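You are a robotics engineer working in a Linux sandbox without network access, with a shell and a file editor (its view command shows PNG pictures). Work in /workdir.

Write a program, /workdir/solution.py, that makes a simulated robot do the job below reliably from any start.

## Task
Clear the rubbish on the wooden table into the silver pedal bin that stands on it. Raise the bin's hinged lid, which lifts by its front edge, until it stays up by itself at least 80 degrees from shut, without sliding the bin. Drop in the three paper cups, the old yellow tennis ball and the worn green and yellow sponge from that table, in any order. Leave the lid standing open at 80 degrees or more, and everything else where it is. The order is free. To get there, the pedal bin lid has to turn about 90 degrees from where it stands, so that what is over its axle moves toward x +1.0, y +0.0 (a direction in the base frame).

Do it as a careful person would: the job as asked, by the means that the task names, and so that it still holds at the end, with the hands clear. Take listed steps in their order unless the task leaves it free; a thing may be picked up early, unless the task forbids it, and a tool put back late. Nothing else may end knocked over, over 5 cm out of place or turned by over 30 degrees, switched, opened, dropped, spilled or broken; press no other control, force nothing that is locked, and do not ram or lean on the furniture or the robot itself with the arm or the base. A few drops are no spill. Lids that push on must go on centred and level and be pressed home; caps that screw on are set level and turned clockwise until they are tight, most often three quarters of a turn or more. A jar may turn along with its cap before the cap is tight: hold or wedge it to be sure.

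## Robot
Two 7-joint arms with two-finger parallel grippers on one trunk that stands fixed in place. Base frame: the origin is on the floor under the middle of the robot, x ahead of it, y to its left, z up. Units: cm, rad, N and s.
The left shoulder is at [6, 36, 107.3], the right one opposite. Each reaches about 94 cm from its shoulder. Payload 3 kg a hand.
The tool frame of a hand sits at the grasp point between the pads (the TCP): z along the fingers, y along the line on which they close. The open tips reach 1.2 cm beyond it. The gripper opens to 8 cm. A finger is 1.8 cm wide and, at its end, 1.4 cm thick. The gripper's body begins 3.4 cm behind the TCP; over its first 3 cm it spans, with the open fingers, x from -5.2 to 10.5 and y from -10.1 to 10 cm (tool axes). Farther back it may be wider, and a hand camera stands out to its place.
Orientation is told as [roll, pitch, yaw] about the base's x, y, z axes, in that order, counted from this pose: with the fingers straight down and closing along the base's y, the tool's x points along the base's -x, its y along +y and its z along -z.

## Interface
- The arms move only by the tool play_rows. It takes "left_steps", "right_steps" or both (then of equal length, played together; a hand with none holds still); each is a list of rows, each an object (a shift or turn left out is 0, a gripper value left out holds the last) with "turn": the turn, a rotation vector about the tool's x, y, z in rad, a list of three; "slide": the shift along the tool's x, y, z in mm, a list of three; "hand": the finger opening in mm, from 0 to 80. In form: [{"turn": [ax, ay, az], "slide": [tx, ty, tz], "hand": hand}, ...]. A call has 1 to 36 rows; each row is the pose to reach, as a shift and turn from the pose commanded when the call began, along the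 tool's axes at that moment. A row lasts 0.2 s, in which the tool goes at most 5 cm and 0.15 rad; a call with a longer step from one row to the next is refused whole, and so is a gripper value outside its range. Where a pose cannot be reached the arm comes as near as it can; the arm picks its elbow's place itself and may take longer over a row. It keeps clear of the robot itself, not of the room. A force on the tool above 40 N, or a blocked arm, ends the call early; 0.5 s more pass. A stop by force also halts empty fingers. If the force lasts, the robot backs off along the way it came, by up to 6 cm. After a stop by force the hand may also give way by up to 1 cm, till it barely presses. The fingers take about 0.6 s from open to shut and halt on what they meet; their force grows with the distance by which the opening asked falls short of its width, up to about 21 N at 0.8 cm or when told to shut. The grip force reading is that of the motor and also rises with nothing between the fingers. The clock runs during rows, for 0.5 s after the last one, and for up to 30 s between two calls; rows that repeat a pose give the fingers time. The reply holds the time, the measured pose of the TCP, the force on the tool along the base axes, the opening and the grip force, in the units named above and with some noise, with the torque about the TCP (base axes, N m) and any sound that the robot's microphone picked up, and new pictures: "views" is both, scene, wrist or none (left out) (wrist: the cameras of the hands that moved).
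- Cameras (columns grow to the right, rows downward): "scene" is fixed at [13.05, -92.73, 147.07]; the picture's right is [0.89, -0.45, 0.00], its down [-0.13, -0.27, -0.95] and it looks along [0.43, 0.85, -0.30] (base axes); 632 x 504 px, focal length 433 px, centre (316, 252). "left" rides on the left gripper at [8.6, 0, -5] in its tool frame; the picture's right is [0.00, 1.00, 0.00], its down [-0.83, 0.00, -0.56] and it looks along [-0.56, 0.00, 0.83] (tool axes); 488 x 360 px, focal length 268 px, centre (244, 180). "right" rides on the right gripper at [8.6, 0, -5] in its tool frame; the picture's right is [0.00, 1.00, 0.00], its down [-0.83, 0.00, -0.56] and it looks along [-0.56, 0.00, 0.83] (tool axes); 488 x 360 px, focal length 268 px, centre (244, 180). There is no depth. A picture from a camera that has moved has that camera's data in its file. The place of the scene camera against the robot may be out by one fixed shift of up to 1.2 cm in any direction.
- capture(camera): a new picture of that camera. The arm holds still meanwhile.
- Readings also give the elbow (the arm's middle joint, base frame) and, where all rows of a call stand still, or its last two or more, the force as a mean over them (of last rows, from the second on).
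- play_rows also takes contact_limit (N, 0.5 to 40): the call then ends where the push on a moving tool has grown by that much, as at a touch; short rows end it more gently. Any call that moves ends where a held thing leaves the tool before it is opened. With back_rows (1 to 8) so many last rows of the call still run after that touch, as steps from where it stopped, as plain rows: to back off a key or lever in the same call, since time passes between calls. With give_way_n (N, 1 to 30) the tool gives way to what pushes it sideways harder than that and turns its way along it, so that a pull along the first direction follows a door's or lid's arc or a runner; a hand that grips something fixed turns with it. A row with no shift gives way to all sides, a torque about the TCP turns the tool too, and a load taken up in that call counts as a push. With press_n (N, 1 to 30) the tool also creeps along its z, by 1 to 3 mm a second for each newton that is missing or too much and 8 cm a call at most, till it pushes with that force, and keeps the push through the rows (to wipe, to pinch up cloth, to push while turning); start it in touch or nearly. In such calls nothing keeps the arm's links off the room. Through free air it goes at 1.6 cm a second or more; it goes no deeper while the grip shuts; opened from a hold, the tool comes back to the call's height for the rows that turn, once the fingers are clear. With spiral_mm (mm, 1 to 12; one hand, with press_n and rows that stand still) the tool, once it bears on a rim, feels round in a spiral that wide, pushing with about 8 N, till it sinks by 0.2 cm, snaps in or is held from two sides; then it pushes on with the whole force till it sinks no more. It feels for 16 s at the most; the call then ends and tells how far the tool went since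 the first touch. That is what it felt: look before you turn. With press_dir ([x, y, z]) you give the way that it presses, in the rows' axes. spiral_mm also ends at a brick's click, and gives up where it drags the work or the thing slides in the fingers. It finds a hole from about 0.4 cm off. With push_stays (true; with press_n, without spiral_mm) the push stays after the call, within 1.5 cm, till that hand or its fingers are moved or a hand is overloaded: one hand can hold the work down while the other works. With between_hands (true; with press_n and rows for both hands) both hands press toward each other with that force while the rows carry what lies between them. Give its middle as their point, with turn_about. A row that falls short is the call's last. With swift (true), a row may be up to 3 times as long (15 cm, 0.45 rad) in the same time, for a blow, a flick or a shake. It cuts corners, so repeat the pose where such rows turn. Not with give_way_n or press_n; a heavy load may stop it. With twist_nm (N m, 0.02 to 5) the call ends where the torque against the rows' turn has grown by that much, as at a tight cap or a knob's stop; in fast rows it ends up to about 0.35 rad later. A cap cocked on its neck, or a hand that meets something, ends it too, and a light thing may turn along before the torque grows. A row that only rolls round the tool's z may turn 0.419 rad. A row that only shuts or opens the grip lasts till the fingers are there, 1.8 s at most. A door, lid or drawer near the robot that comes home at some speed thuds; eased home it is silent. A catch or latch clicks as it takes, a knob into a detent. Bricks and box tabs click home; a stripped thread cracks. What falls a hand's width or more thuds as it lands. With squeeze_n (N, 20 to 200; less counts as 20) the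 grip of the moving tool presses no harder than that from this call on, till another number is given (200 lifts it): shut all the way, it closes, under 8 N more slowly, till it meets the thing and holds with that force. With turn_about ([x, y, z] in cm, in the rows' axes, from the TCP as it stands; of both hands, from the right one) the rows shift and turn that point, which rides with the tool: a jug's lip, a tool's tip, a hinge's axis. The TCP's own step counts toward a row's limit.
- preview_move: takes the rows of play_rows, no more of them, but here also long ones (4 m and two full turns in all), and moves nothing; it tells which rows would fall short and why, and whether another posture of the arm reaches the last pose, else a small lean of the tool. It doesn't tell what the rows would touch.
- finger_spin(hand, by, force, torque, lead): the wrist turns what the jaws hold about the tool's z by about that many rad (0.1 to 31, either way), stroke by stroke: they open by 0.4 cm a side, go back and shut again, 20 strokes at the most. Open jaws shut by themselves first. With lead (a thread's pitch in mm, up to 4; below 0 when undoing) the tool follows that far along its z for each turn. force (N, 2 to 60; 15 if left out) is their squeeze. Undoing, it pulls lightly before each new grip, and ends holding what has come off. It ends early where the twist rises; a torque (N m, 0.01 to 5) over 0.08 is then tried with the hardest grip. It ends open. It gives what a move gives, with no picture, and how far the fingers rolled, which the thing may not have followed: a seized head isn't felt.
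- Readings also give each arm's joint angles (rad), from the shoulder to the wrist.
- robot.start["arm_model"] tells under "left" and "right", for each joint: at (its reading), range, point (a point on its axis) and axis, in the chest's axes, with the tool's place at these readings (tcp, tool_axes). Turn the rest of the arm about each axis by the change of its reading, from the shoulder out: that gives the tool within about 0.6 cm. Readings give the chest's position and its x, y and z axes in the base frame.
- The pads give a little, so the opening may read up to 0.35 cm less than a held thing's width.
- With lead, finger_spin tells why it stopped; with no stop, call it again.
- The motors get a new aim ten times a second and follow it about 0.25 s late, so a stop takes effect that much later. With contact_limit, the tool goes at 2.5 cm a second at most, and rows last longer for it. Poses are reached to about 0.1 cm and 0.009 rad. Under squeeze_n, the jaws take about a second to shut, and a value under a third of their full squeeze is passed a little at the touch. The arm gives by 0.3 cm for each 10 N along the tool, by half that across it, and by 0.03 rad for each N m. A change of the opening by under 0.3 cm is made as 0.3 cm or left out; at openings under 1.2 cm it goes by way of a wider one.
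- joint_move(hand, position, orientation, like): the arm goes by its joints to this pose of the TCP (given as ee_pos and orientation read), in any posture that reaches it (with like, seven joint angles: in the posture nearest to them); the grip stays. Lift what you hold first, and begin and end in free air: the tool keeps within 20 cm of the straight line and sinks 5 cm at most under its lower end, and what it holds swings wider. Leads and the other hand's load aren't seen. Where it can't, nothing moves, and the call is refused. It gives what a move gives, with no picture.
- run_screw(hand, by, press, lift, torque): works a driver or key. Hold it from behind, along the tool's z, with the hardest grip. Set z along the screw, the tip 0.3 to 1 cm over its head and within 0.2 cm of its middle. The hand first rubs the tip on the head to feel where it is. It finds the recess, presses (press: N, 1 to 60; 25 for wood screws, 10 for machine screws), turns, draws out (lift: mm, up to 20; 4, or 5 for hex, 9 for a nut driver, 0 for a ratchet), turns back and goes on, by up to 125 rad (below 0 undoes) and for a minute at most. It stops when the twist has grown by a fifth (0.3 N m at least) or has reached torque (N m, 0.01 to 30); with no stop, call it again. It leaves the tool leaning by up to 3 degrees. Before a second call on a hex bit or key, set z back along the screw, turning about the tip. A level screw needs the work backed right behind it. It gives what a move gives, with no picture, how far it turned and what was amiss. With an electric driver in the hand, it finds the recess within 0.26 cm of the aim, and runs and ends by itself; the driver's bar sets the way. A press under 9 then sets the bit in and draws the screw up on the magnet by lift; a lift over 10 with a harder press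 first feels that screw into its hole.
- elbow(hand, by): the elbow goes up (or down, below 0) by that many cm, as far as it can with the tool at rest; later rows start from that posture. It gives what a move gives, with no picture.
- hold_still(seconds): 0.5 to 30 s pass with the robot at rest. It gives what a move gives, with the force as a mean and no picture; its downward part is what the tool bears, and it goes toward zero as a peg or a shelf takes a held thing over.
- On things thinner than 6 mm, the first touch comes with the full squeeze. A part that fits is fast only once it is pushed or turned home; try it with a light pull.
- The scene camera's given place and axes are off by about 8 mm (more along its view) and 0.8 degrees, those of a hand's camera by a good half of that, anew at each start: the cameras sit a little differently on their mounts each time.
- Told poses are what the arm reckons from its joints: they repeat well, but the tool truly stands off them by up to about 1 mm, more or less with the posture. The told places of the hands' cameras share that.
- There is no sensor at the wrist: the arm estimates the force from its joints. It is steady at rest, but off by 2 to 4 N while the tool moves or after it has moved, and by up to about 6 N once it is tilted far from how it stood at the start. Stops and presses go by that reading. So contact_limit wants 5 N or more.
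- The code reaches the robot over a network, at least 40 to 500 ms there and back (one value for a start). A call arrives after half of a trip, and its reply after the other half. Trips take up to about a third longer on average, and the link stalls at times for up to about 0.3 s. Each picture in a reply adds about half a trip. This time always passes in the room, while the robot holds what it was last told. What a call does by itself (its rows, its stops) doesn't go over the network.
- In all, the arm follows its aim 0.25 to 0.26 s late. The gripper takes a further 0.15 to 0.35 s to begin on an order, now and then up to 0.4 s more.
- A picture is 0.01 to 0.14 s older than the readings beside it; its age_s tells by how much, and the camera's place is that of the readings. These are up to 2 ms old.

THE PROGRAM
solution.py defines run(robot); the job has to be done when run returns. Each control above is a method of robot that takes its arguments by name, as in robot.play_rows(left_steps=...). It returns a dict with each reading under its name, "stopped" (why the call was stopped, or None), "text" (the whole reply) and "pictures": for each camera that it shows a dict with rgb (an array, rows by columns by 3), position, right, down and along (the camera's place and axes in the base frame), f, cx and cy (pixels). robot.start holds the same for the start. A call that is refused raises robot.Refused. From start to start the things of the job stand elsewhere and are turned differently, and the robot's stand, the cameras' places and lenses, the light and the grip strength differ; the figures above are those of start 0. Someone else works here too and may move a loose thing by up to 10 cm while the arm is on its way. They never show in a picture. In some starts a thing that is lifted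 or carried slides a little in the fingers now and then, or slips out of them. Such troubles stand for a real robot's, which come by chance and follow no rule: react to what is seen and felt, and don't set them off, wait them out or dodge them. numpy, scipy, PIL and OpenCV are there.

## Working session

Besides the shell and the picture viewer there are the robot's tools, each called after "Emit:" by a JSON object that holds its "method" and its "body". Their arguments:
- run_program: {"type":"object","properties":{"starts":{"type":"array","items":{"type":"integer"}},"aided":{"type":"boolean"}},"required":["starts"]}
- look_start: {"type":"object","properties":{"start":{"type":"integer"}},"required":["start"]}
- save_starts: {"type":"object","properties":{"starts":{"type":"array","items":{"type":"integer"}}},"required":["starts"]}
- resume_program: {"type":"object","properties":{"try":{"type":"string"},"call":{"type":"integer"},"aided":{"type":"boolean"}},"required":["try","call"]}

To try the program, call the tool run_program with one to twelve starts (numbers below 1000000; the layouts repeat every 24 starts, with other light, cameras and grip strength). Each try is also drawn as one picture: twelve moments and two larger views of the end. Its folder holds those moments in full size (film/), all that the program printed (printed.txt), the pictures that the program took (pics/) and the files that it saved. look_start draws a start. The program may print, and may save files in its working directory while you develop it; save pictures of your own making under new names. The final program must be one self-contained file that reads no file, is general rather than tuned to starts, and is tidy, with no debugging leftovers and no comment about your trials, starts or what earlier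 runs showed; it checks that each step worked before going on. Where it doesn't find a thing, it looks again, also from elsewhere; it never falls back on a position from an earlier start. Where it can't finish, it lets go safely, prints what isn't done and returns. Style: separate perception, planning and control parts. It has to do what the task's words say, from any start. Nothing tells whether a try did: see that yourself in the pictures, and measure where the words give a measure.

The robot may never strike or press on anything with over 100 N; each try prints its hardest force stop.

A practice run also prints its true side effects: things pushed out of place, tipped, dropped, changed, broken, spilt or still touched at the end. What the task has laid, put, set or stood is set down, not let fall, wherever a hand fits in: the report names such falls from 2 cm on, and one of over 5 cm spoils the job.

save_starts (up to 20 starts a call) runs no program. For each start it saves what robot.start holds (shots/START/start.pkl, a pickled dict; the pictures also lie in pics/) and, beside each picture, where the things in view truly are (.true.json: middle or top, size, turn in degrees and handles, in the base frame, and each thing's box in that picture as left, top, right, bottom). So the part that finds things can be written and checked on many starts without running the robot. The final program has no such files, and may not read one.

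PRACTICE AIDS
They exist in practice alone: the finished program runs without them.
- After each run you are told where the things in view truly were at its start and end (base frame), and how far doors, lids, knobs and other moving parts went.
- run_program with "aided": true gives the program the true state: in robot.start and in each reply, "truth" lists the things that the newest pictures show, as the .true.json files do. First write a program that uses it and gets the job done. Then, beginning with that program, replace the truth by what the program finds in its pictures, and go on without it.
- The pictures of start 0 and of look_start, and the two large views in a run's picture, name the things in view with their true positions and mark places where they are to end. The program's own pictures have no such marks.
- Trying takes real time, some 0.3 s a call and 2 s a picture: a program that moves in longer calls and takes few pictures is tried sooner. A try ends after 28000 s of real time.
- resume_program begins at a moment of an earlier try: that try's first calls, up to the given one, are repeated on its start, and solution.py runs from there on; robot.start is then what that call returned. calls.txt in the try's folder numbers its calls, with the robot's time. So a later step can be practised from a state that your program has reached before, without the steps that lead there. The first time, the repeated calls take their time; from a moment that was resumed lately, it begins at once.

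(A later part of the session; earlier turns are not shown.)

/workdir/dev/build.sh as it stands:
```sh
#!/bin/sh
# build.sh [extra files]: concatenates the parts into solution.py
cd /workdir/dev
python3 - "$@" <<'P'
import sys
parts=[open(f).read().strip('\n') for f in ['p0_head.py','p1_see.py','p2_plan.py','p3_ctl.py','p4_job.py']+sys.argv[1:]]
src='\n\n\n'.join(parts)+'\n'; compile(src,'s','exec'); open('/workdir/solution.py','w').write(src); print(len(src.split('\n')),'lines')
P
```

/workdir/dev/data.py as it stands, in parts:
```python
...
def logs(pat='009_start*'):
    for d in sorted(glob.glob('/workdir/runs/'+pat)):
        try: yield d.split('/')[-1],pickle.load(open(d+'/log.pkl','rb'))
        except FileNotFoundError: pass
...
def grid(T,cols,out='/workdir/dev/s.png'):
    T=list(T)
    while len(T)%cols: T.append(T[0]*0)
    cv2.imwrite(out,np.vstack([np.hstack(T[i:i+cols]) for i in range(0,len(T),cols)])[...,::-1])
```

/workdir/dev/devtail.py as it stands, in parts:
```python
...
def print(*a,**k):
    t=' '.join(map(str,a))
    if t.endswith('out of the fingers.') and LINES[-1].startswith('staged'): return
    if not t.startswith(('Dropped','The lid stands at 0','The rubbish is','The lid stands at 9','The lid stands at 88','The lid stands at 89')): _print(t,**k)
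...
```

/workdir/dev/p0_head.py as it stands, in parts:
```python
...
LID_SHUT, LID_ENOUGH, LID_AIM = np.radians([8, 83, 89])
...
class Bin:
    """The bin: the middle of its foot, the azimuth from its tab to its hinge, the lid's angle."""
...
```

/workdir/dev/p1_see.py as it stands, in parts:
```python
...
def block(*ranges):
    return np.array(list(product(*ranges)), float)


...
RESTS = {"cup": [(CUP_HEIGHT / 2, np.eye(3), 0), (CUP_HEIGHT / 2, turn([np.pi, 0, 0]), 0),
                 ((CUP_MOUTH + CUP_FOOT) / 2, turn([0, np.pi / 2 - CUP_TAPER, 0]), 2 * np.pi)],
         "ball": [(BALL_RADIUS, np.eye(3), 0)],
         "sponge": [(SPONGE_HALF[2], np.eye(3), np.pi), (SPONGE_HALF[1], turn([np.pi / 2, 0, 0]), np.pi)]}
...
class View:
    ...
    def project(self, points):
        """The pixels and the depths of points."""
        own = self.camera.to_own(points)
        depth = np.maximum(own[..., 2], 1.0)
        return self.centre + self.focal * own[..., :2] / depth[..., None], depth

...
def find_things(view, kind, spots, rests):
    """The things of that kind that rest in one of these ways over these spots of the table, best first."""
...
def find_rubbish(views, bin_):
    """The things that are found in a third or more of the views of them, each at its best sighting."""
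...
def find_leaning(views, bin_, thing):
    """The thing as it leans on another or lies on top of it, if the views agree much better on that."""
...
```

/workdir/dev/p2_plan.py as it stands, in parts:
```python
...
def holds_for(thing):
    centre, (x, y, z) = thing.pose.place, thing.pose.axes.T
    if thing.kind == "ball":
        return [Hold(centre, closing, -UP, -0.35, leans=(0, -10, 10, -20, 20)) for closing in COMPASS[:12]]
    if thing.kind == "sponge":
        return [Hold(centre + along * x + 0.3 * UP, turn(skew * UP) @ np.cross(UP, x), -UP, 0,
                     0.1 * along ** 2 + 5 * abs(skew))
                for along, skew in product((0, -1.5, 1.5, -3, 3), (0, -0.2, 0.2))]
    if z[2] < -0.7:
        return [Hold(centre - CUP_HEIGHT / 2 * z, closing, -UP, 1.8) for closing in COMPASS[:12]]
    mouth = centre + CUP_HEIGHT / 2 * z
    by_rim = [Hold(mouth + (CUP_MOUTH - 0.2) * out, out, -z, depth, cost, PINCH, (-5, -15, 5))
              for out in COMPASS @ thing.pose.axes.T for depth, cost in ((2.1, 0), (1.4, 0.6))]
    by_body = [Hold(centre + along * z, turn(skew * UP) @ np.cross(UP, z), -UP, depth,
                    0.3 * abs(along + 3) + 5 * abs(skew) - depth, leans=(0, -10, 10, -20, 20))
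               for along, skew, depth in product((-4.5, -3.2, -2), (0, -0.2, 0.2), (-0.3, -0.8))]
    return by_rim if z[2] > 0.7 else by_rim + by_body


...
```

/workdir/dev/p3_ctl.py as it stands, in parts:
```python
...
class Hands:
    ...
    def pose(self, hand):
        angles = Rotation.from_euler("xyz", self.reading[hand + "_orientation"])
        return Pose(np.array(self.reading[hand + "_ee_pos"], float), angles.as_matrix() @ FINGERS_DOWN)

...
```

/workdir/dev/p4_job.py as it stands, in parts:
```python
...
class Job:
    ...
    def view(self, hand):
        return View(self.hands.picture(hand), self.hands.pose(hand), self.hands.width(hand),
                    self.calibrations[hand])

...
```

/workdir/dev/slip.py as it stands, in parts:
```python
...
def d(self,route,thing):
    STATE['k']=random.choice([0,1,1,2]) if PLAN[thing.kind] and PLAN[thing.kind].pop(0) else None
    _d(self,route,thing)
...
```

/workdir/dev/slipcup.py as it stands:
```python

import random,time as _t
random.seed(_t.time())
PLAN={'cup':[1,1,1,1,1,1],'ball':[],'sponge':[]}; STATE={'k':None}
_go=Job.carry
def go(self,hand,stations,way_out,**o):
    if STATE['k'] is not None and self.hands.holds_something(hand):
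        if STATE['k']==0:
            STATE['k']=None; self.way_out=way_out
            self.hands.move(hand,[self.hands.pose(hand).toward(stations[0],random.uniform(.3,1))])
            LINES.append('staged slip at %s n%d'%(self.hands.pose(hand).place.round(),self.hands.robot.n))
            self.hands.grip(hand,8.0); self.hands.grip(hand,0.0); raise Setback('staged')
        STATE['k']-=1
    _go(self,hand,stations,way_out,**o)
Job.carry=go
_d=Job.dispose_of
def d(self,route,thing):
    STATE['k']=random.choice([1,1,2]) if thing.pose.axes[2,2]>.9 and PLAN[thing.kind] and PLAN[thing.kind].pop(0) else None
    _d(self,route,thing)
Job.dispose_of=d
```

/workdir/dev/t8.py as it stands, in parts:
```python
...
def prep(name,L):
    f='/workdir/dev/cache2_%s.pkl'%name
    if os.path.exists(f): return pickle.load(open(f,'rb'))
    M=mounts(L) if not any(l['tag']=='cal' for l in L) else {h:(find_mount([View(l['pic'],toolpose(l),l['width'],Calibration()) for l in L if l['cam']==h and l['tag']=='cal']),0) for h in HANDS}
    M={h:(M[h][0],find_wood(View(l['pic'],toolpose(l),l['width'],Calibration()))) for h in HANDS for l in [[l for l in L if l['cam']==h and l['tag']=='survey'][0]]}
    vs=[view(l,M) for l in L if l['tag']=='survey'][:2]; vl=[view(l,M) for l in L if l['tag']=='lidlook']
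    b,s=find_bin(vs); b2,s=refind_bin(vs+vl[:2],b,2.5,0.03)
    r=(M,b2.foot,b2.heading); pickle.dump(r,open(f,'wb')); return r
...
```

```bash
cd /workdir/runs/036_start194; ls; cat lines.txt | grep -v POST; for n in 124 155 255 335 367 398; do sed -n "$((n-2)),$((n+4))p" rd.txt | cut -c1-150; echo; done
```

```text
calls.txt
film
film.png
lines.txt
log.pkl
pics
printed.txt
q.pkl
rd.txt
solution.py
bin [ 59.9 -14.9] [ 60.  -14.9] -0.1 left
sponge [32.7 12.4] up1.0 s0.91/0.97 d0.3 right c0.8 n43 tilt0 o8.0
cup [ 50.9 -34. ] up1.0 s0.75/0.85 d0.3 right c0.6 n89 tilt11 o4.5
staged slip at [ 45. -25. 125.] n93
cup [ 32.7 -37.3] up0.1 s0.97/0.59 d0.4 left c1.8 n123 tilt14 o8.0
cup [ 38.9 -42.7] up0.1 s0.94/0.71 d0.3 right c2.1 n154 tilt22 o8.0
cup [53.4  6.9] up1.0 s0.82/0.80 d0.3 right c0.5 n188 tilt5 o4.5
staged slip at [ 51.   9. 110.] n191
cup [50.1  8.1] up1.0 s0.84/0.83 d0.3 right c0.4 n220 tilt5 o4.5
staged slip at [ 46.   8. 119.] n223
cup [45.3 15.3] up0.1 s0.94/1.00 d0.2 right c1.2 n254 tilt10 o8.0
ball [72.6  7.8] up1.0 s0.78/0.85 d0.5 left c1.1 n279 tilt10 o8.0
cup [ 83.9 -34.6] up1.0 s0.83/0.96 d0.5 right c2.6 n301 tilt11 o4.5
staged slip at [ 72. -39. 113.] n304
cup [ 67.3 -42.9] up0.1 s0.91/0.93 d0.4 right c9.5 n334 tilt20 o8.0
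cup [ 68.4 -44.1] up0.1 s0.93/0.48 d1.7 right c11.4 n366 tilt14 o8.0
cup [ 65.3 -40.7] up0.1 s0.90/0.62 d0.5 right c10.8 n397 tilt22 o8.0
122 capture t315.3  L [ 35.2 -33.3  85.9] w8.00 f0.1 R [ 31.  -36.  142.2] w8.00 f0.1 
123 play_rows t319.8  L [ 35.  -35.1  79.6] w8.00 f0.1 R [ 31.  -36.  142.2] w8.00 f0.1 
124 play_rows t321.2 61.17 L [ 35.  -35.1  79.6] w5.60 f16.5 R [ 31.  -36.  142.2] w8.00 f0.0 
125 play_rows t322.7 61.17 L [ 35.  -35.1  79.6] w5.64 f17.9 R [ 31.  -36.  142.2] w8.00 f0.1 
126 play_rows t325.2  L [ 35.1 -35.   92.6] w6.12 f0.1 R [ 31.  -36.  142.2] w8.00 f0.1 thud
127 play_rows t326.2  L [ 35.1 -35.   92.6] w6.12 f0.0 R [ 31.  -36.  142.2] w8.00 f0.0 
128 play_rows t329.6  L [ 27.8 -17.6 124.5] w6.12 f0.1 R [ 31.  -36.  142.2] w8.00 f0.1 

153 capture t403.8  L [ 30.9  36.1 142.3] w8.00 f0.0 R [ 43.2 -39.1  85.6] w8.00 f0.0 
154 play_rows t407.9  L [ 30.9  36.1 142.3] w8.00 f0.1 R [ 41.1 -40.2  79.6] w8.00 f0.1 
155 play_rows t409.2 61.04 L [ 30.9  36.1 142.3] w8.00 f0.1 R [ 41.1 -40.2  79.6] w5.92 f5.6 
156 play_rows t410.2 61.04 L [ 30.9  36.1 142.3] w8.00 f0.1 R [ 41.1 -40.2  79.6] w5.92 f6.0 
157 play_rows t412.2  L [ 30.9  36.1 142.3] w8.00 f0.1 R [ 41.  -40.2  92.6] w5.92 f6.0 
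158 play_rows t415.0  L [ 30.9  36.1 142.3] w8.00 f0.0 R [ 41.8 -40.  124.5] w5.92 f5.4 
159 play_rows t418.2  L [ 30.9  36.1 142.3] w8.00 f0.1 R [ 52.9 -17.  122.3] w6.24 f0.0 

253 capture t652.8  L [ 31.   36.  142.3] w8.00 f0.0 R [45.4 11.  86. ] w7.92 f0.1 
254 play_rows t657.3  L [ 31.   36.  142.3] w8.00 f0.1 R [45.4 12.  79.6] w7.92 f0.0 
255 play_rows t658.6 61.17 L [ 31.   36.  142.3] w8.00 f0.1 R [45.4 12.1 79.6] w5.56 f14.9 
256 play_rows t660.1 61.17 L [ 31.   36.  142.3] w8.00 f0.0 R [45.4 12.1 79.6] w6.16 f2.4 
257 play_rows t660.8  L [ 31.   36.  142.3] w8.00 f0.0 R [45.4 12.1 80.4] w5.48 f12.2 
258 play_rows t661.8  L [ 31.   36.  142.3] w8.00 f0.2 R [45.4 12.  80.3] w6.16 f2.5 
259 play_rows t663.8  L [ 31.   36.  142.3] w8.00 f0.0 R [45.3 12.1 92.6] w6.16 f2.2 

333 capture t851.9  L [ 30.9  36.  142.2] w8.00 f0.1 R [ 66.9 -40.1  86.4] w8.00 f0.2 
334 play_rows t856.1  L [ 30.9  36.  142.2] w8.00 f0.1 R [ 68.7 -41.5  80.2] w8.00 f0.1 
335 play_rows t857.5 64.71 L [ 31.   36.  142.2] w8.00 f0.1 R [ 68.6 -41.5  80.2] w5.92 f15.9 
336 play_rows t859.1 64.71 L [ 31.   36.  142.2] w8.00 f0.1 R [ 68.6 -41.5  80.2] w6.24 f27.7 
337 play_rows t861.3  L [ 31.   36.  142.2] w8.00 f0.1 R [ 68.6 -41.4  93.3] w6.44 f0.0 
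338 play_rows t862.3  L [ 31.   36.  142.2] w8.00 f0.1 R [ 68.6 -41.4  93.2] w6.44 f0.0 
339 play_rows t865.3  L [ 31.   36.  142.2] w8.00 f0.0 R [ 63.9 -41.5 124.5] w6.44 f0.1 

365 capture t933.9  L [ 31.   36.  142.3] w8.00 f0.1 R [ 73.3 -41.2  86.3] w7.96 f0.2 
366 play_rows t938.3  L [ 31.   36.  142.3] w8.00 f0.0 R [ 71.9 -41.1  79.9] w7.96 f0.2 
367 play_rows t939.8 57.74 L [ 31.   36.  142.3] w8.00 f0.1 R [ 71.9 -41.1  79.9] w5.20 f13.4 
368 play_rows t941.3 57.74 L [ 31.   36.  142.3] w8.00 f0.0 R [ 71.9 -41.1  79.9] w5.84 f2.4 
369 play_rows t943.2  L [ 31.   36.  142.3] w8.00 f0.0 R [ 71.9 -41.1  93. ] w5.76 f0.0 
370 play_rows t944.2  L [ 31.   36.  142.3] w8.00 f0.0 R [ 71.9 -41.1  93. ] w5.76 f0.0 
371 play_rows t947.2  L [ 31.   36.  142.3] w8.00 f0.1 R [ 64.1 -41.6 124.4] w5.76 f0.1 

396 capture t1009.8  L [ 31.   36.  142.3] w8.00 f0.1 R [ 71.8 -39.   85.4] w7.96 f0.0 
397 play_rows t1014.5  L [ 31.   36.  142.3] w8.00 f0.0 R [ 69.  -38.2  79.4] w7.96 f0.1 
398 play_rows t1016.0 57.75 L [ 31.   36.  142.3] w8.00 f0.0 R [ 69.1 -38.2  79.4] w5.68 f5.9 
399 play_rows t1017.0 57.75 L [ 31.   36.  142.3] w8.00 f0.0 R [ 69.1 -38.2  79.4] w5.68 f5.7 
400 play_rows t1019.0  L [ 31.   36.  142.3] w8.00 f0.1 R [ 69.1 -38.4  92.4] w5.68 f6.0 
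401 play_rows t1021.8  L [ 31.   36.  142.3] w8.00 f0.1 R [ 64.4 -41.6 124.5] w5.68 f6.1 
402 play_rows t1024.2  L [ 31.   36.  142.3] w8.00 f0.1 R [ 54.4 -17.6 122.1] w5.68 f5.4 
```

View /workdir/runs/036_start194/film.png

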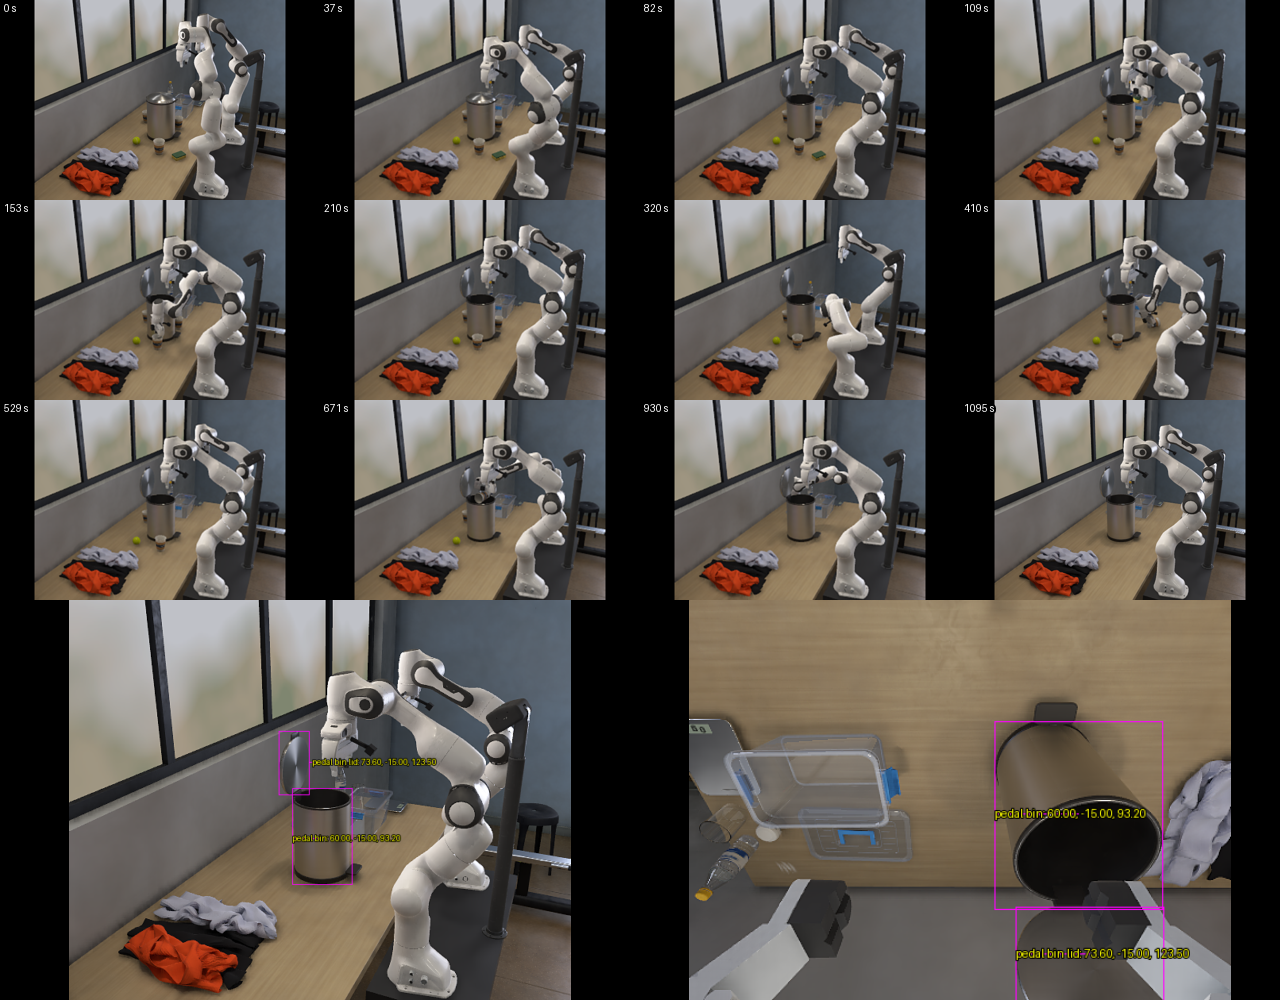

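```bash
cd /workdir/runs; python3 - <<'E'
import glob,re,collections
R=collections.defaultdict(list)
for f in sorted(glob.glob('0[23]*/printed.txt')):
    L=open(f).read().split('\n')
    for i,l in enumerate(L):
        m=re.match(r'\s+cup \[.*up(-?[\d.]+) .* c([\d.]+) n\d+ tilt(\d+) o([\d.]+)',l)
        if not m or float(m[1])>.7: continue
        res='ok'
        for k in L[i+1:]:
            if re.match(r'\s+(cup|ball|sponge) \[',k): break
            if k.startswith('Setback') and ('slipped' in k or 'missed' in k or 'did not get' in k): res=k[9:40]; break
        R[('inv' if float(m[1])<-.7 else 'lying',m[4], 'new' if f[:3]>='035' else 'old')].append((res,f[:12],m[3]))
for k,v in sorted(R.items()): print(k,len(v),collections.Counter(x[0] for x in v),[x[2] for x in v] if k[1]=='4.5' else '')
E
```

```text
('inv', '8.0', 'new') 4 Counter({'ok': 2, 'the cup slipped out of the fing': 2}) 
('inv', '8.0', 'old') 3 Counter({'ok': 3}) 
('lying', '4.5', 'new') 4 Counter({'ok': 4}) ['52', '33', '34', '43']
('lying', '4.5', 'old') 1 Counter({'ok': 1}) ['49']
('lying', '8.0', 'new') 26 Counter({'ok': 21, 'the cup slipped out of the fing': 5}) 
('lying', '8.0', 'old') 23 Counter({'ok': 18, 'the cup slipped out of the fing': 4, 'the right hand did not get wher': 1}) 
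```

```bash
cd /workdir/dev; python3 - <<'E'
s=open('p2_plan.py').read()
old="""                    0.3 * abs(along + 3) + 5 * abs(skew) - depth, leans=(0, -10, 10, -20, 20))"""
new="""                    3 + 0.3 * abs(along + 3) + 5 * abs(skew) - depth, leans=(0, -10, 10, -20, 20))"""
assert old in s
open('p2_plan.py','w').write(s.replace(old,new))
E
./build.sh devtail.py slipcup.py
```

```text
1436 lines
```

Emit:
{"method": "run_program", "body": {"starts": [194,195,199,201,204,205,206,207], "aided": true}}

```text
start 194: the program ran to its end; ended at 597 s after 240 calls; force stops 0; side effects: none; picture: runs/037_start194/film.png
truly, at the start (base frame, cm): pedal bin lid middle [59.9, -15.0, 112.3], turned to -0.0 degrees (shut 0.0, open 94.0); paper cup middle [51.0, -34.0, 81.6], turned -11.0 degrees; pedal bin middle [60.0, -15.0, 93.2], turned -90.0 degrees; paper cup middle [49.3, 12.9, 81.6], turned -114.0 degrees; paper cup middle [84.0, -34.6, 81.6], turned -9.0 degrees; tennis ball middle [72.4, 7.6, 79.3], turned -105.0 degrees; sponge middle [32.9, 12.4, 77.6]
truly, at the end (base frame, cm): pedal bin lid middle [73.7, -15.0, 123.5], turned to 88.8 degrees (shut 0.0, open 94.0); paper cup middle [66.1, -15.6, 84.4], turned -24.0 degrees; pedal bin middle [60.0, -15.0, 93.2], turned -90.0 degrees
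truly, parts that move: pedal bin lid turns from 0 (shut) to 94 (open) degrees: -0 at the start, -0 to 88.8 on the way, 88.8 at the end; pedal turns from 0 (shut) to 6 (open) degrees: -0 at the start, -0 to -0 on the way, -0 at the end; table box left latch turns from 0 (shut) to 150 (open) degrees: 148 at the start, 148 to 148 on the way, 148 at the end; table box carry handle turns from 0 (shut) to 92 (open) degrees: -0 at the start, -0 to -0 on the way, -0 at the end
   cup [38.2  4.4] up0.1 s1.01/0.97 d0.3 left c2.0 n96 tilt43 o4.5
Not done: a cup is no longer on the table but was not seen to go into the bin; a cup is no longer on the table but was not seen to go into the bin.

start 195: the program ran to its end; ended at 770 s after 282 calls; force stops 0; side effects: none; picture: runs/037_start195/film.png
truly, at the start (base frame, cm): pedal bin lid middle [64.9, -5.0, 112.3], turned to -0.0 degrees (shut 0.0, open 94.0); paper cup middle [50.8, -29.8, 81.6], turned -111.0 degrees; pedal bin middle [65.0, -5.0, 93.2], turned -90.0 degrees; paper cup middle [51.3, 20.8, 81.6], turned -161.0 degrees; paper cup middle [84.8, -32.5, 81.6], turned -25.0 degrees; tennis ball middle [66.3, 27.5, 79.3], turned -2.0 degrees; sponge middle [33.7, 2.9, 77.6]
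truly, at the end (base frame, cm): pedal bin lid middle [78.8, -5.0, 123.5], turned to 89.5 degrees (shut 0.0, open 94.0); pedal bin middle [65.0, -5.0, 93.2], turned -90.0 degrees
truly, parts that move: pedal bin lid turns from 0 (shut) to 94 (open) degrees: -0 at the start, -0 to 89.5 on the way, 89.5 at the end; pedal turns from 0 (shut) to 6 (open) degrees: -0 at the start, -0 to -0 on the way, -0 at the end; table box left latch turns from 0 (shut) to 150 (open) degrees: 148 at the start, 148 to 148 on the way, 148 at the end; table box carry handle turns from 0 (shut) to 92 (open) degrees: -0 at the start, -0 to -0 on the way, -0 at the end
   cup [34.6 -6.6] up0.1 s0.94/0.97 d0.6 right c4.4 n99 tilt43 o4.5
   cup [40.2  3.9] up0.1 s1.01/0.96 d0.3 left c2.6 n154 tilt47 o4.5
   cup [ 57.  -33.2] up0.1 s0.87/0.95 d0.3 left c3.4 n263 tilt33 o4.5

start 199: the program ran to its end; ended at 896 s after 348 calls; force stops 0; side effects: none; picture: runs/037_start199/film.png
truly, at the start (base frame, cm): pedal bin lid middle [59.9, -5.0, 112.3], turned to -0.0 degrees (shut 0.0, open 94.0); paper cup middle [54.8, -27.4, 81.6], turned -2.0 degrees; pedal bin middle [60.0, -5.0, 93.2], turned -90.0 degrees; paper cup middle [50.6, 27.3, 81.6], turned -18.0 degrees; paper cup middle [76.2, -28.5, 81.6], turned 117.0 degrees; tennis ball middle [75.1, 13.4, 79.3], turned -92.0 degrees; sponge middle [37.7, 2.4, 77.6]
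truly, at the end (base frame, cm): pedal bin lid middle [73.6, -5.0, 123.5], turned to 88.8 degrees (shut 0.0, open 94.0); paper cup middle [61.8, 0.4, 86.3], turned 84.0 degrees; pedal bin middle [60.0, -5.0, 93.2], turned -90.0 degrees
truly, parts that move: pedal bin lid turns from 0 (shut) to 94 (open) degrees: -0 at the start, -0 to 88.8 on the way, 88.8 at the end; pedal turns from 0 (shut) to 6 (open) degrees: -0 at the start, -0 to -0 on the way, -0 at the end; table box left latch turns from 0 (shut) to 150 (open) degrees: 148 at the start, 148 to 148 on the way, 148 at the end; table box carry handle turns from 0 (shut) to 92 (open) degrees: -0 at the start, -0 to -0 on the way, -0 at the end
   cup [37.4 -5.4] up-0.3 s0.84/0.80 d0.5 left c3.9 n164 tilt55 o4.5
   cup [ 56.  -28.3] up0.1 s0.90/0.89 d0.3 right c5.7 n327 tilt10 o8.0
   [328 play_rows] stopped in row 2 (right hand): the held thing left the tool; the commanded pose is now the  ['cup [ 56.  -28.3] up0.1 s0.90/0.89 d0.3 right c5.7 n327 tilt10 o8.0']

start 201: the program ran to its end; ended at 619 s after 241 calls; force stops 0; side effects: none; picture: runs/037_start201/film.png
truly, at the start (base frame, cm): pedal bin lid middle [69.9, 5.0, 112.3], turned to -0.0 degrees (shut 0.0, open 94.0); paper cup middle [56.9, -24.0, 81.6], turned -20.0 degrees; pedal bin middle [70.0, 5.0, 93.2], turned -90.0 degrees; paper cup middle [57.9, 40.6, 81.6], turned 59.0 degrees; paper cup middle [84.6, -22.2, 81.6], turned 19.0 degrees; tennis ball middle [78.0, 38.7, 79.3], turned 71.0 degrees; sponge middle [38.3, 27.8, 77.6]
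truly, at the end (base frame, cm): pedal bin lid middle [83.9, 5.0, 123.5], turned to 89.8 degrees (shut 0.0, open 94.0); pedal bin middle [70.0, 5.0, 93.2], turned -90.0 degrees
truly, parts that move: pedal bin lid turns from 0 (shut) to 94 (open) degrees: -0 at the start, -0 to 89.8 on the way, 89.8 at the end; pedal turns from 0 (shut) to 6 (open) degrees: -0 at the start, -0 to -0 on the way, -0 at the end; table box left latch turns from 0 (shut) to 150 (open) degrees: 148 at the start, 148 to 148 on the way, 148 at the end; table box carry handle turns from 0 (shut) to 92 (open) degrees: -0 at the start, -0 to -0 on the way, -0 at the end
   cup [54.8 32.4] up0.1 s0.83/0.85 d0.3 left c2.0 n166 tilt52 o4.5
Not done: a cup is no longer on the table but was not seen to go into the bin; a cup is no longer on the table but was not seen to go into the bin.

start 204: the program ran to its end; ended at 734 s after 285 calls; force stops 0; side effects: none; picture: runs/037_start204/film.png
truly, at the start (base frame, cm): pedal bin lid middle [64.9, 0.0, 112.3], turned to -0.0 degrees (shut 0.0, open 94.0); paper cup middle [60.2, -24.1, 81.6], turned 180.0 degrees; pedal bin middle [65.0, 0.0, 93.2], turned -90.0 degrees; paper cup middle [50.5, 38.5, 81.6], turned -77.0 degrees; paper cup middle [72.4, -22.8, 81.6], turned -25.0 degrees; tennis ball middle [68.6, 20.1, 79.3], turned 131.0 degrees; sponge middle [28.4, 34.1, 77.6]
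truly, at the end (base frame, cm): pedal bin lid middle [78.7, 0.0, 123.5], turned to 89.0 degrees (shut 0.0, open 94.0); pedal bin middle [65.0, 0.0, 93.2], turned -90.0 degrees
truly, parts that move: pedal bin lid turns from 0 (shut) to 94 (open) degrees: -0 at the start, -0 to 89 on the way, 89 at the end; pedal turns from 0 (shut) to 6 (open) degrees: -0 at the start, -0 to -0 on the way, -0 at the end; table box left latch turns from 0 (shut) to 150 (open) degrees: 148 at the start, 148 to 148 on the way, 148 at the end; table box carry handle turns from 0 (shut) to 92 (open) degrees: -0 at the start, -0 to -0 on the way, -0 at the end
   sponge [28.3 34. ] up1.0 s0.94/0.98 d0.3 left c6.6 n43 tilt40 o8.0
   cup [40.8 23.5] up0.1 s0.93/0.96 d0.3 left c2.1 n98 tilt52 o4.5
   cup [45.  -8.7] up0.1 s0.92/0.97 d0.1 right c2.0 n187 tilt52 o4.5
   cup [ 47.9 -21.5] up-1.0 s0.63/0.99 d0.5 left c0.7 n265 tilt0 o8.0

start 205: the program ran to its end; ended at 711 s after 277 calls; force stops 0; side effects: none; picture: runs/037_start205/film.png
truly, at the start (base frame, cm): pedal bin lid middle [74.9, 5.0, 112.3], turned to -0.0 degrees (shut 0.0, open 94.0); paper cup middle [61.5, -26.2, 81.6], turned -25.0 degrees; pedal bin middle [75.0, 5.0, 93.2], turned -90.0 degrees; paper cup middle [87.4, 28.7, 81.6], turned 47.0 degrees; paper cup middle [76.0, -21.3, 81.6], turned -118.0 degrees; tennis ball middle [61.4, 41.0, 79.3], turned 49.0 degrees; sponge middle [53.8, 11.8, 77.6]
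truly, at the end (base frame, cm): pedal bin lid middle [88.6, 5.0, 123.5], turned to 88.5 degrees (shut 0.0, open 94.0); pedal bin middle [75.0, 5.0, 93.2], turned -90.0 degrees
truly, parts that move: pedal bin lid turns from 0 (shut) to 94 (open) degrees: -0 at the start, -0 to 88.5 on the way, 88.5 at the end; pedal turns from 0 (shut) to 6 (open) degrees: -0 at the start, -0 to -0 on the way, -0 at the end; table box left latch turns from 0 (shut) to 150 (open) degrees: 148 at the start, 148 to 148 on the way, 148 at the end; table box carry handle turns from 0 (shut) to 92 (open) degrees: -0 at the start, -0 to -0 on the way, -0 at the end
   sponge [53.9 11.8] up1.0 s0.93/0.99 d0.5 left c8.3 n43 tilt40 o8.0
Setback: the cup is not where it was seen before.
   cup [ 65.5 -21.4] up1.0 s0.40/0.74 d0.4 left c1.0 n110 tilt11 o4.5
   cup [48.4  0.2] up0.1 s0.82/0.78 d0.8 right c2.6 n144 tilt52 o4.5
   cup [ 55.9 -12. ] up0.1 s0.84/0.75 d0.8 left c2.0 n201 tilt52 o4.5
   cup [64.3 35.1] up0.1 s0.86/0.94 d0.7 left c5.7 n257 tilt62 o4.5

start 206: the program ran to its end; ended at 1048 s after 387 calls; force stops 0; side effects: none; picture: runs/037_start206/film.png
truly, at the start (base frame, cm): pedal bin lid middle [64.9, -10.0, 112.3], turned to -0.0 degrees (shut 0.0, open 94.0); paper cup middle [56.1, -31.8, 81.6], turned -81.0 degrees; pedal bin middle [65.0, -10.0, 93.2], turned -90.0 degrees; paper cup middle [54.2, 10.6, 81.6], turned -32.0 degrees; paper cup middle [88.9, -28.0, 81.6], turned 80.0 degrees; tennis ball middle [70.1, 13.5, 79.3], turned 27.0 degrees; sponge middle [53.6, 25.7, 77.6]
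truly, at the end (base frame, cm): pedal bin lid middle [78.8, -10.0, 123.5], turned to 89.3 degrees (shut 0.0, open 94.0); paper cup middle [39.1, -24.5, 81.6], turned -28.0 degrees; pedal bin middle [65.0, -10.0, 93.2], turned -90.0 degrees
truly, parts that move: pedal bin lid turns from 0 (shut) to 94 (open) degrees: -0 at the start, -0 to 89.3 on the way, 89.3 at the end; pedal turns from 0 (shut) to 6 (open) degrees: -0 at the start, -0 to -0 on the way, -0 at the end; table box left latch turns from 0 (shut) to 150 (open) degrees: 148 at the start, 148 to 148 on the way, 148 at the end; table box carry handle turns from 0 (shut) to 92 (open) degrees: -0 at the start, -0 to -0 on the way, -0 at the end
   cup [35.9  8.6] up0.1 s0.87/0.90 d0.6 right c2.8 n131 tilt33 o4.5
Setback: the cup is not where it was seen before.
Setback: the cup is not where it was seen before.
Setback: the cup is not where it was seen before.
Setback: the cup is not where it was seen before.
Setback: the cup is not where it was seen before.
Setback: the cup is not where it was seen before.
Not done: a cup is still on the table; a cup is no longer on the table but was not seen to go into the bin.

start 207: the program ran to its end; ended at 694 s after 244 calls; force stops 0; side effects: none; picture: runs/037_start207/film.png
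truly, at the start (base frame, cm): pedal bin lid middle [64.9, 0.0, 112.3], turned to -0.0 degrees (shut 0.0, open 94.0); paper cup middle [58.2, -29.7, 81.6], turned 34.0 degrees; pedal bin middle [65.0, 0.0, 93.2], turned -90.0 degrees; paper cup middle [71.9, 28.6, 81.6], turned 112.0 degrees; paper cup middle [81.2, -26.0, 81.6], turned 168.0 degrees; tennis ball middle [52.7, 38.1, 79.3], turned 8.0 degrees; sponge middle [59.7, 22.0, 77.6]
truly, at the end (base frame, cm): pedal bin lid middle [78.5, 0.0, 123.5], turned to 88.2 degrees (shut 0.0, open 94.0); pedal bin middle [65.0, 0.0, 93.2], turned -90.0 degrees
truly, parts that move: pedal bin lid turns from 0 (shut) to 94 (open) degrees: -0 at the start, -0 to 88.2 on the way, 88.2 at the end; pedal turns from 0 (shut) to 6 (open) degrees: -0 at the start, -0 to -0 on the way, -0 at the end; table box left latch turns from 0 (shut) to 150 (open) degrees: 148 at the start, 148 to 148 on the way, 148 at the end; table box carry handle turns from 0 (shut) to 92 (open) degrees: -0 at the start, -0 to -0 on the way, -0 at the end; table box right latch turns from 0 (shut) to 150 (open) degrees: 148 at the start, 148 to 148 on the way, 148 at the end
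The lid stands at 87 degrees.
   cup [71.  26.9] up0.1 s0.93/0.98 d0.4 left c6.3 n152 tilt0 o8.0
   [153 play_rows] stopped in row 2 (left hand): the held thing left the tool; the commanded pose is now the   ['cup [71.  26.9] up0.1 s0.93/0.98 d0.4 left c6.3 n152 tilt0 o8.0']
   cup [ 59.4 -30.6] up0.1 s0.89/0.88 d0.5 left c3.9 n207 tilt43 o4.5
Not done: a cup is no longer on the table but was not seen to go into the bin.
```

```bash
cd /workdir/runs/037_start206; grep -v POST lines.txt; grep capture rd.txt | tail -42 | cut -c1-120; cat /workdir/dev/t8.py | head -50
```

```text
bin [64.9 -9.9] [ 65.1 -10.2] -0.3 right
sponge [53.5 25.5] up1.0 s0.84/0.95 d0.3 right c4.9 n43 tilt10 o8.0
cup [54.1 10.4] up1.0 s0.81/0.81 d0.2 right c0.5 n65 tilt5 o4.5
staged slip at [ 47.   9. 113.] n68
cup [48.   8.7] up1.0 s0.84/0.78 d0.2 right c0.4 n97 tilt5 o4.5
staged slip at [ 43.   9. 124.] n100
cup [35.9  8.6] up0.1 s0.87/0.90 d0.6 right c2.8 n131 tilt33 o4.5
cup [ 56.1 -31.6] up1.0 s0.48/0.70 d0.3 right c0.5 n152 tilt5 o4.5
staged slip at [ 51. -17. 125.] n156
ball [70.1 13.6] up1.0 s0.64/0.87 d0.6 left c1.1 n210 tilt0 o8.0
cup [ 89.2 -28.1] up1.0 s0.86/0.77 d0.1 right c2.8 n232 tilt30 o4.5
staged slip at [ 58. -18. 126.] n236
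274 capture t721.8  L [ 50.9  51.  137.3] w7.97 f0.0 R [ 31.  -36.  142.3] w7.97 f0.0 
278 capture t727.5  L [ 31.   36.  142.3] w7.97 f0.0 R [ 39.  -28.  138.3] w7.97 f0.1 
280 capture t730.8  L [ 31.   36.  142.3] w7.97 f0.0 R [ 36.  -41.1 142.3] w7.97 f0.1 
282 capture t735.0  L [ 31.   36.  142.3] w7.97 f0.1 R [ 51.1 -50.9 137.3] w7.97 f0.1 
288 capture t774.4  L [ 41.  -24.1  98.4] w7.97 f0.1 R [ 30.9 -36.1 142.3] w7.97 f0.1 
292 capture t784.4  L [ 31.   36.  142.3] w7.97 f0.0 R [ 30.9 -36.1 142.3] w7.97 f0.0 
293 capture t784.4  L [ 31.   36.  142.3] w7.97 f0.0 R [ 30.9 -36.1 142.3] w7.97 f0.0 
295 capture t786.6  L [ 38.9  27.9 138.3] w7.97 f0.0 R [ 30.9 -36.1 142.3] w7.97 f0.1 
297 capture t789.9  L [ 36.1  41.1 142.2] w7.97 f0.1 R [ 30.9 -36.1 142.3] w7.97 f0.1 
299 capture t794.2  L [ 50.9  51.  137.5] w7.97 f0.0 R [ 30.9 -36.1 142.3] w7.97 f0.1 
302 capture t799.0  L [ 31.   36.  142.2] w7.97 f0.1 R [ 38.9 -28.  138.3] w7.97 f0.1 
304 capture t802.2  L [ 31.1  36.  142.2] w7.97 f0.0 R [ 36.  -41.1 142.3] w7.97 f0.1 
306 capture t806.5  L [ 31.   36.  142.2] w7.97 f0.1 R [ 51.  -50.9 137.4] w7.97 f0.1 
312 capture t842.5  L [ 31.   36.  142.2] w7.97 f0.0 R [ 42.6 -23.6  97.9] w7.97 f0.0 
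315 capture t848.0  L [ 31.1  35.9 142.2] w7.97 f0.0 R [ 31.  -36.  142.4] w7.97 f0.0 
316 capture t848.0  L [ 31.1  35.9 142.2] w7.97 f0.0 R [ 31.  -36.  142.4] w7.97 f0.0 
318 capture t850.4  L [ 39.   28.  138.3] w7.97 f0.0 R [ 31.  -36.  142.4] w7.97 f0.1 
320 capture t853.6  L [ 36.   41.  142.3] w7.97 f0.1 R [ 31.  -36.  142.4] w7.97 f0.0 
322 capture t857.9  L [ 51.   51.  137.4] w7.97 f0.1 R [ 31.  -36.  142.4] w7.97 f0.1 
326 capture t863.7  L [ 31.   36.  142.3] w7.97 f0.0 R [ 39.  -28.  138.4] w7.97 f0.1 
328 capture t866.9  L [ 31.   36.  142.3] w7.97 f0.0 R [ 36.  -41.  142.3] w7.97 f0.0 
330 capture t871.2  L [ 31.   36.  142.3] w7.97 f0.0 R [ 51.1 -51.  137.4] w7.97 f0.2 
336 capture t910.1  L [ 40.6 -23.6  98.4] w7.97 f0.0 R [ 30.9 -36.  142.3] w7.97 f0.1 
340 capture t920.4  L [ 31.   36.  142.3] w7.97 f0.1 R [ 30.9 -36.  142.3] w7.97 f0.1 
341 capture t920.4  L [ 31.   36.  142.3] w7.97 f0.1 R [ 30.9 -36.  142.3] w7.97 f0.1 
343 capture t922.6  L [ 39.   28.  138.3] w7.97 f0.1 R [ 30.9 -36.  142.3] w7.97 f0.0 
345 capture t925.9  L [ 36.   41.  142.3] w7.97 f0.1 R [ 30.9 -36.  142.3] w7.97 f0.1 
347 capture t930.2  L [ 51.   51.  137.4] w7.97 f0.1 R [ 30.9 -36.  142.3] w7.97 f0.1 
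350 capture t934.9  L [ 31.   36.  142.2] w7.97 f0.0 R [ 38.9 -28.1 138.3] w7.97 f0.0 
352 capture t938.2  L [ 31.   36.  142.2] w7.97 f0.0 R [ 36.1 -41.  142.4] w7.97 f0.2 
354 capture t942.4  L [ 31.   36.  142.2] w7.97 f0.0 R [ 51.  -51.  137.3] w7.97 f0.1 
361 capture t982.7  L [ 31.   36.  142.2] w7.97 f0.0 R [ 42.9 -23.6  98. ] w7.97 f0.1 
365 capture t989.9  L [ 31.   36.  142.2] w7.97 f0.1 R [ 31.  -36.  142.3] w7.97 f0.0 
366 capture t989.9  L [ 31.   36.  142.2] w7.97 f0.1 R [ 31.  -36.  142.3] w7.97 f0.0 
368 capture t992.1  L [ 39.   28.  138.4] w7.97 f0.1 R [ 31.  -36.  142.3] w7.97 f0.0 
370 capture t995.4  L [ 36.   41.  142.3] w7.97 f0.0 R [ 31.  -36.  142.3] w7.97 f0.1 
372 capture t999.7  L [ 51.   51.  137.4] w7.97 f0.0 R [ 31.  -36.  142.3] w7.97 f0.1 
376 capture t1005.4  L [ 30.9  36.  142.3] w7.97 f0.2 R [ 38.9 -28.1 138.3] w7.97 f0.0 
378 capture t1008.7  L [ 31.   36.  142.3] w7.97 f0.0 R [ 36.  -41.  142.3] w7.97 f0.1 
380 capture t1013.1  L [ 31.   36.  142.3] w7.97 f0.1 R [ 51.  -51.1 137.4] w7.97 f0.0 
383 capture t1040.1  L [ 31.   35.9 142.4] w7.97 f0.1 R [ 31.  -36.  142.3] w7.97 f0.0 
386 capture t1045.4  L [ 31.   36.  142.3] w7.97 f0.1 R [ 31.  -36.  142.3] w7.97 f0.1 
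from t5 import *
import os
def prep(name,L):
    f='/workdir/dev/cache2_%s.pkl'%name
    if os.path.exists(f): return pickle.load(open(f,'rb'))
    M=mounts(L) if not any(l['tag']=='cal' for l in L) else {h:(find_mount([View(l['pic'],toolpose(l),l['width'],Calibration()) for l in L if l['cam']==h and l['tag']=='cal']),0) for h in HANDS}
    M={h:(M[h][0],find_wood(View(l['pic'],toolpose(l),l['width'],Calibration()))) for h in HANDS for l in [[l for l in L if l['cam']==h and l['tag']=='survey'][0]]}
    vs=[view(l,M) for l in L if l['tag']=='survey'][:2]; vl=[view(l,M) for l in L if l['tag']=='lidlook']
    b,s=find_bin(vs); b2,s=refind_bin(vs+vl[:2],b,2.5,0.03)
    r=(M,b2.foot,b2.heading); pickle.dump(r,open(f,'wb')); return r
if __name__=='__main__':
  T=[]
  for name,L in logs(sys.argv[1]):
    M,foot,hd=prep(name,L); b2=Bin(foot,hd); tb=truth_bin(name)
    l=[l for l in L if l['tag']=='overtab'][0]; v=view(l,M)
    b3,s=refind_bin([v],b2,2.5); print(name,(b2.foot-tb)[:2],(b3.foot-tb)[:2],s.round(2),M[l['cam']][0])
    im=cv2.resize(l['pic']['rgb'],None,fx=2,fy=2)
    for b,col in ((b3,(255,0,0)),(Bin(tb,0.),(0,255,0))):
      for parts,pose in ((BIN_PARTS,b.pose),(LID_PARTS,b.lid())):
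        for p in parts:
          for q in outline(v.project(pose.to_base(p.points))[0])[0]: cv2.circle(im,tuple(np.int32(2*q+1)),1,col,-1)
    T.append(im[:560,170:810])
  grid(T[:9],3)
def spots_in_sight(v,b):
    spots = block(np.arange(5, 105, 1.5), np.arange(-100, 100, 1.5), [0])
    spots = spots[np.hypot(spots[:, 0], np.abs(spots[:, 1]) - 30) < 104]
    return spots[in_sight(v, b, on_table(spots, 3.0))]
```

View /workdir/runs/037_start206/film.png

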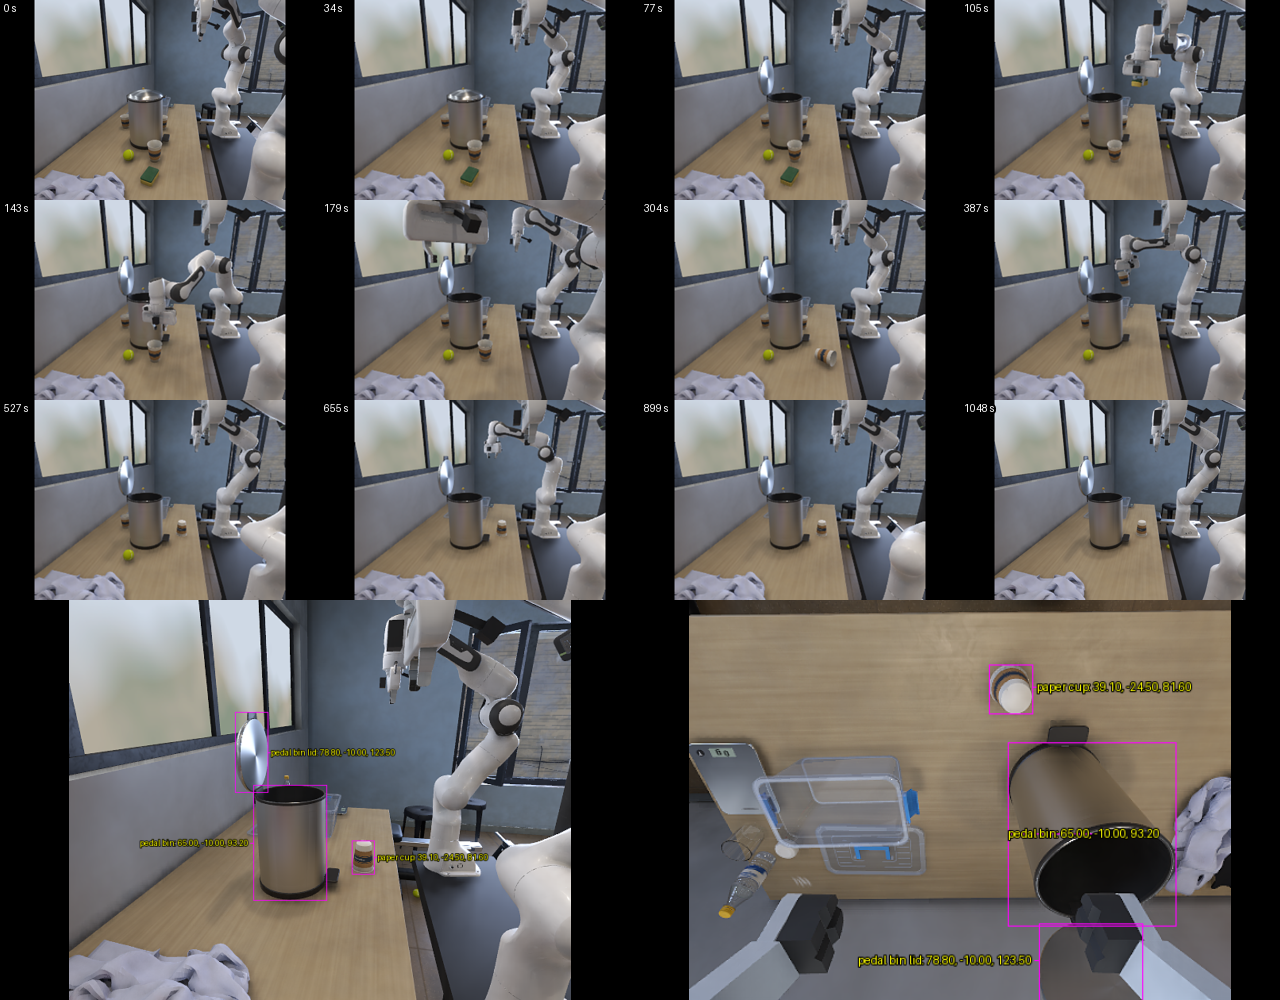

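```bash
cd /workdir/dev; cat > g4.py <<'E'
from t8 import *
name,L=next(logs('037_start206')); M,foot,hd=prep(name,L); b=Bin(foot,hd,LID_AIM)
S=[l for l in L if l['tag'] in('survey','wide')][-8:]
vs=[view(l,M) for l in S]
things=find_rubbish(vs,b)
d=lambda t:t and (t.kind,t.pose.place.round(1),t.pose.axes[:,2].round(2),round(float(t.score),2))
print([d(t) for t in things],[d(find_leaning(vs,b,t)) for t in things])
span=np.arange(-6,6.1,1.); spots=block(span,span,[0])+[39,-24.5,0]
T=[]
for l in S+[l for l in L if l['tag']=='look'][-6:]:
    v=view(l,M); print(l['n'],l['tag'],l['cam'],[[d(t) for t in find_things(v,'cup',spots,[r])] for r in RESTS['cup']])
    c=v.project(np.array([39.1,-24.5,81.6]))[0].astype(int); im=np.pad(l['pic']['rgb'],((400,400),(400,400),(0,0))); h=80 if l['tag']=='look' else 40
    if -300<c[0]<700 and -300<c[1]<600: T.append(cv2.resize(im[c[1]+400-h:c[1]+400+h,c[0]+400-h:c[0]+400+h],(240,240)))
grid(T,5)
E
python3 g4.py; ls -t *.png | head -2
```

```text
[('cup', array([ 38.1, -25. ,  81.6]), array([0., 0., 1.]), 0.52)] [('cup', array([ 39. , -24.7,  81.7]), array([ 0.01, -0.02, -1.  ]), 0.8)]
365 survey left [[], [], []]
366 survey right [[('cup', array([ 37.1, -26. ,  81.6]), array([0., 0., 1.]), 0.39)], [('cup', array([ 39.1, -24.7,  81.6]), array([ 0., -0., -1.]), 0.35)], []]
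368 wide left [[('cup', array([ 38.8, -23.2,  81.6]), array([0., 0., 1.]), 0.37)], [('cup', array([ 38.7, -24.7,  81.6]), array([ 0., -0., -1.]), 0.82)], [('cup', array([ 39. , -25.2,  79.7]), array([ 0.19, -0.97,  0.13]), 0.51)]]
370 wide left [[], [], []]
372 wide left [[('cup', array([ 38.7, -23.7,  81.6]), array([0., 0., 1.]), 0.4)], [('cup', array([ 38.5, -24.6,  81.6]), array([ 0., -0., -1.]), 0.72)], []]
376 wide right [[('cup', array([ 38.1, -25.1,  81.6]), array([0., 0., 1.]), 0.52)], [('cup', array([ 39.1, -24.9,  81.6]), array([ 0., -0., -1.]), 0.36)], []]
378 wide right [[('cup', array([ 37.8, -25.5,  81.6]), array([0., 0., 1.]), 0.42)], [], []]
380 wide right [[], [('cup', array([ 39. , -24.7,  81.6]), array([ 0., -0., -1.]), 0.53)], []]
231 look right [[], [], []]
263 look right [[], [('cup', array([ 39.3, -24.7,  81.6]), array([ 0., -0., -1.]), 0.9)], [('cup', array([ 39.3, -24.6,  79.7]), array([-0.87,  0.48,  0.13]), 0.4)]]
288 look left [[], [('cup', array([ 38.8, -24.6,  81.6]), array([ 0., -0., -1.]), 0.64)], []]
312 look right [[], [('cup', array([ 39. , -24.5,  81.6]), array([ 0., -0., -1.]), 0.58)], []]
336 look left [[], [('cup', array([ 38.9, -24.7,  81.6]), array([ 0., -0., -1.]), 0.59)], []]
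361 look right [[], [('cup', array([ 39.1, -24.6,  81.6]), array([ 0., -0., -1.]), 0.57)], []]
s.png
z.png
```

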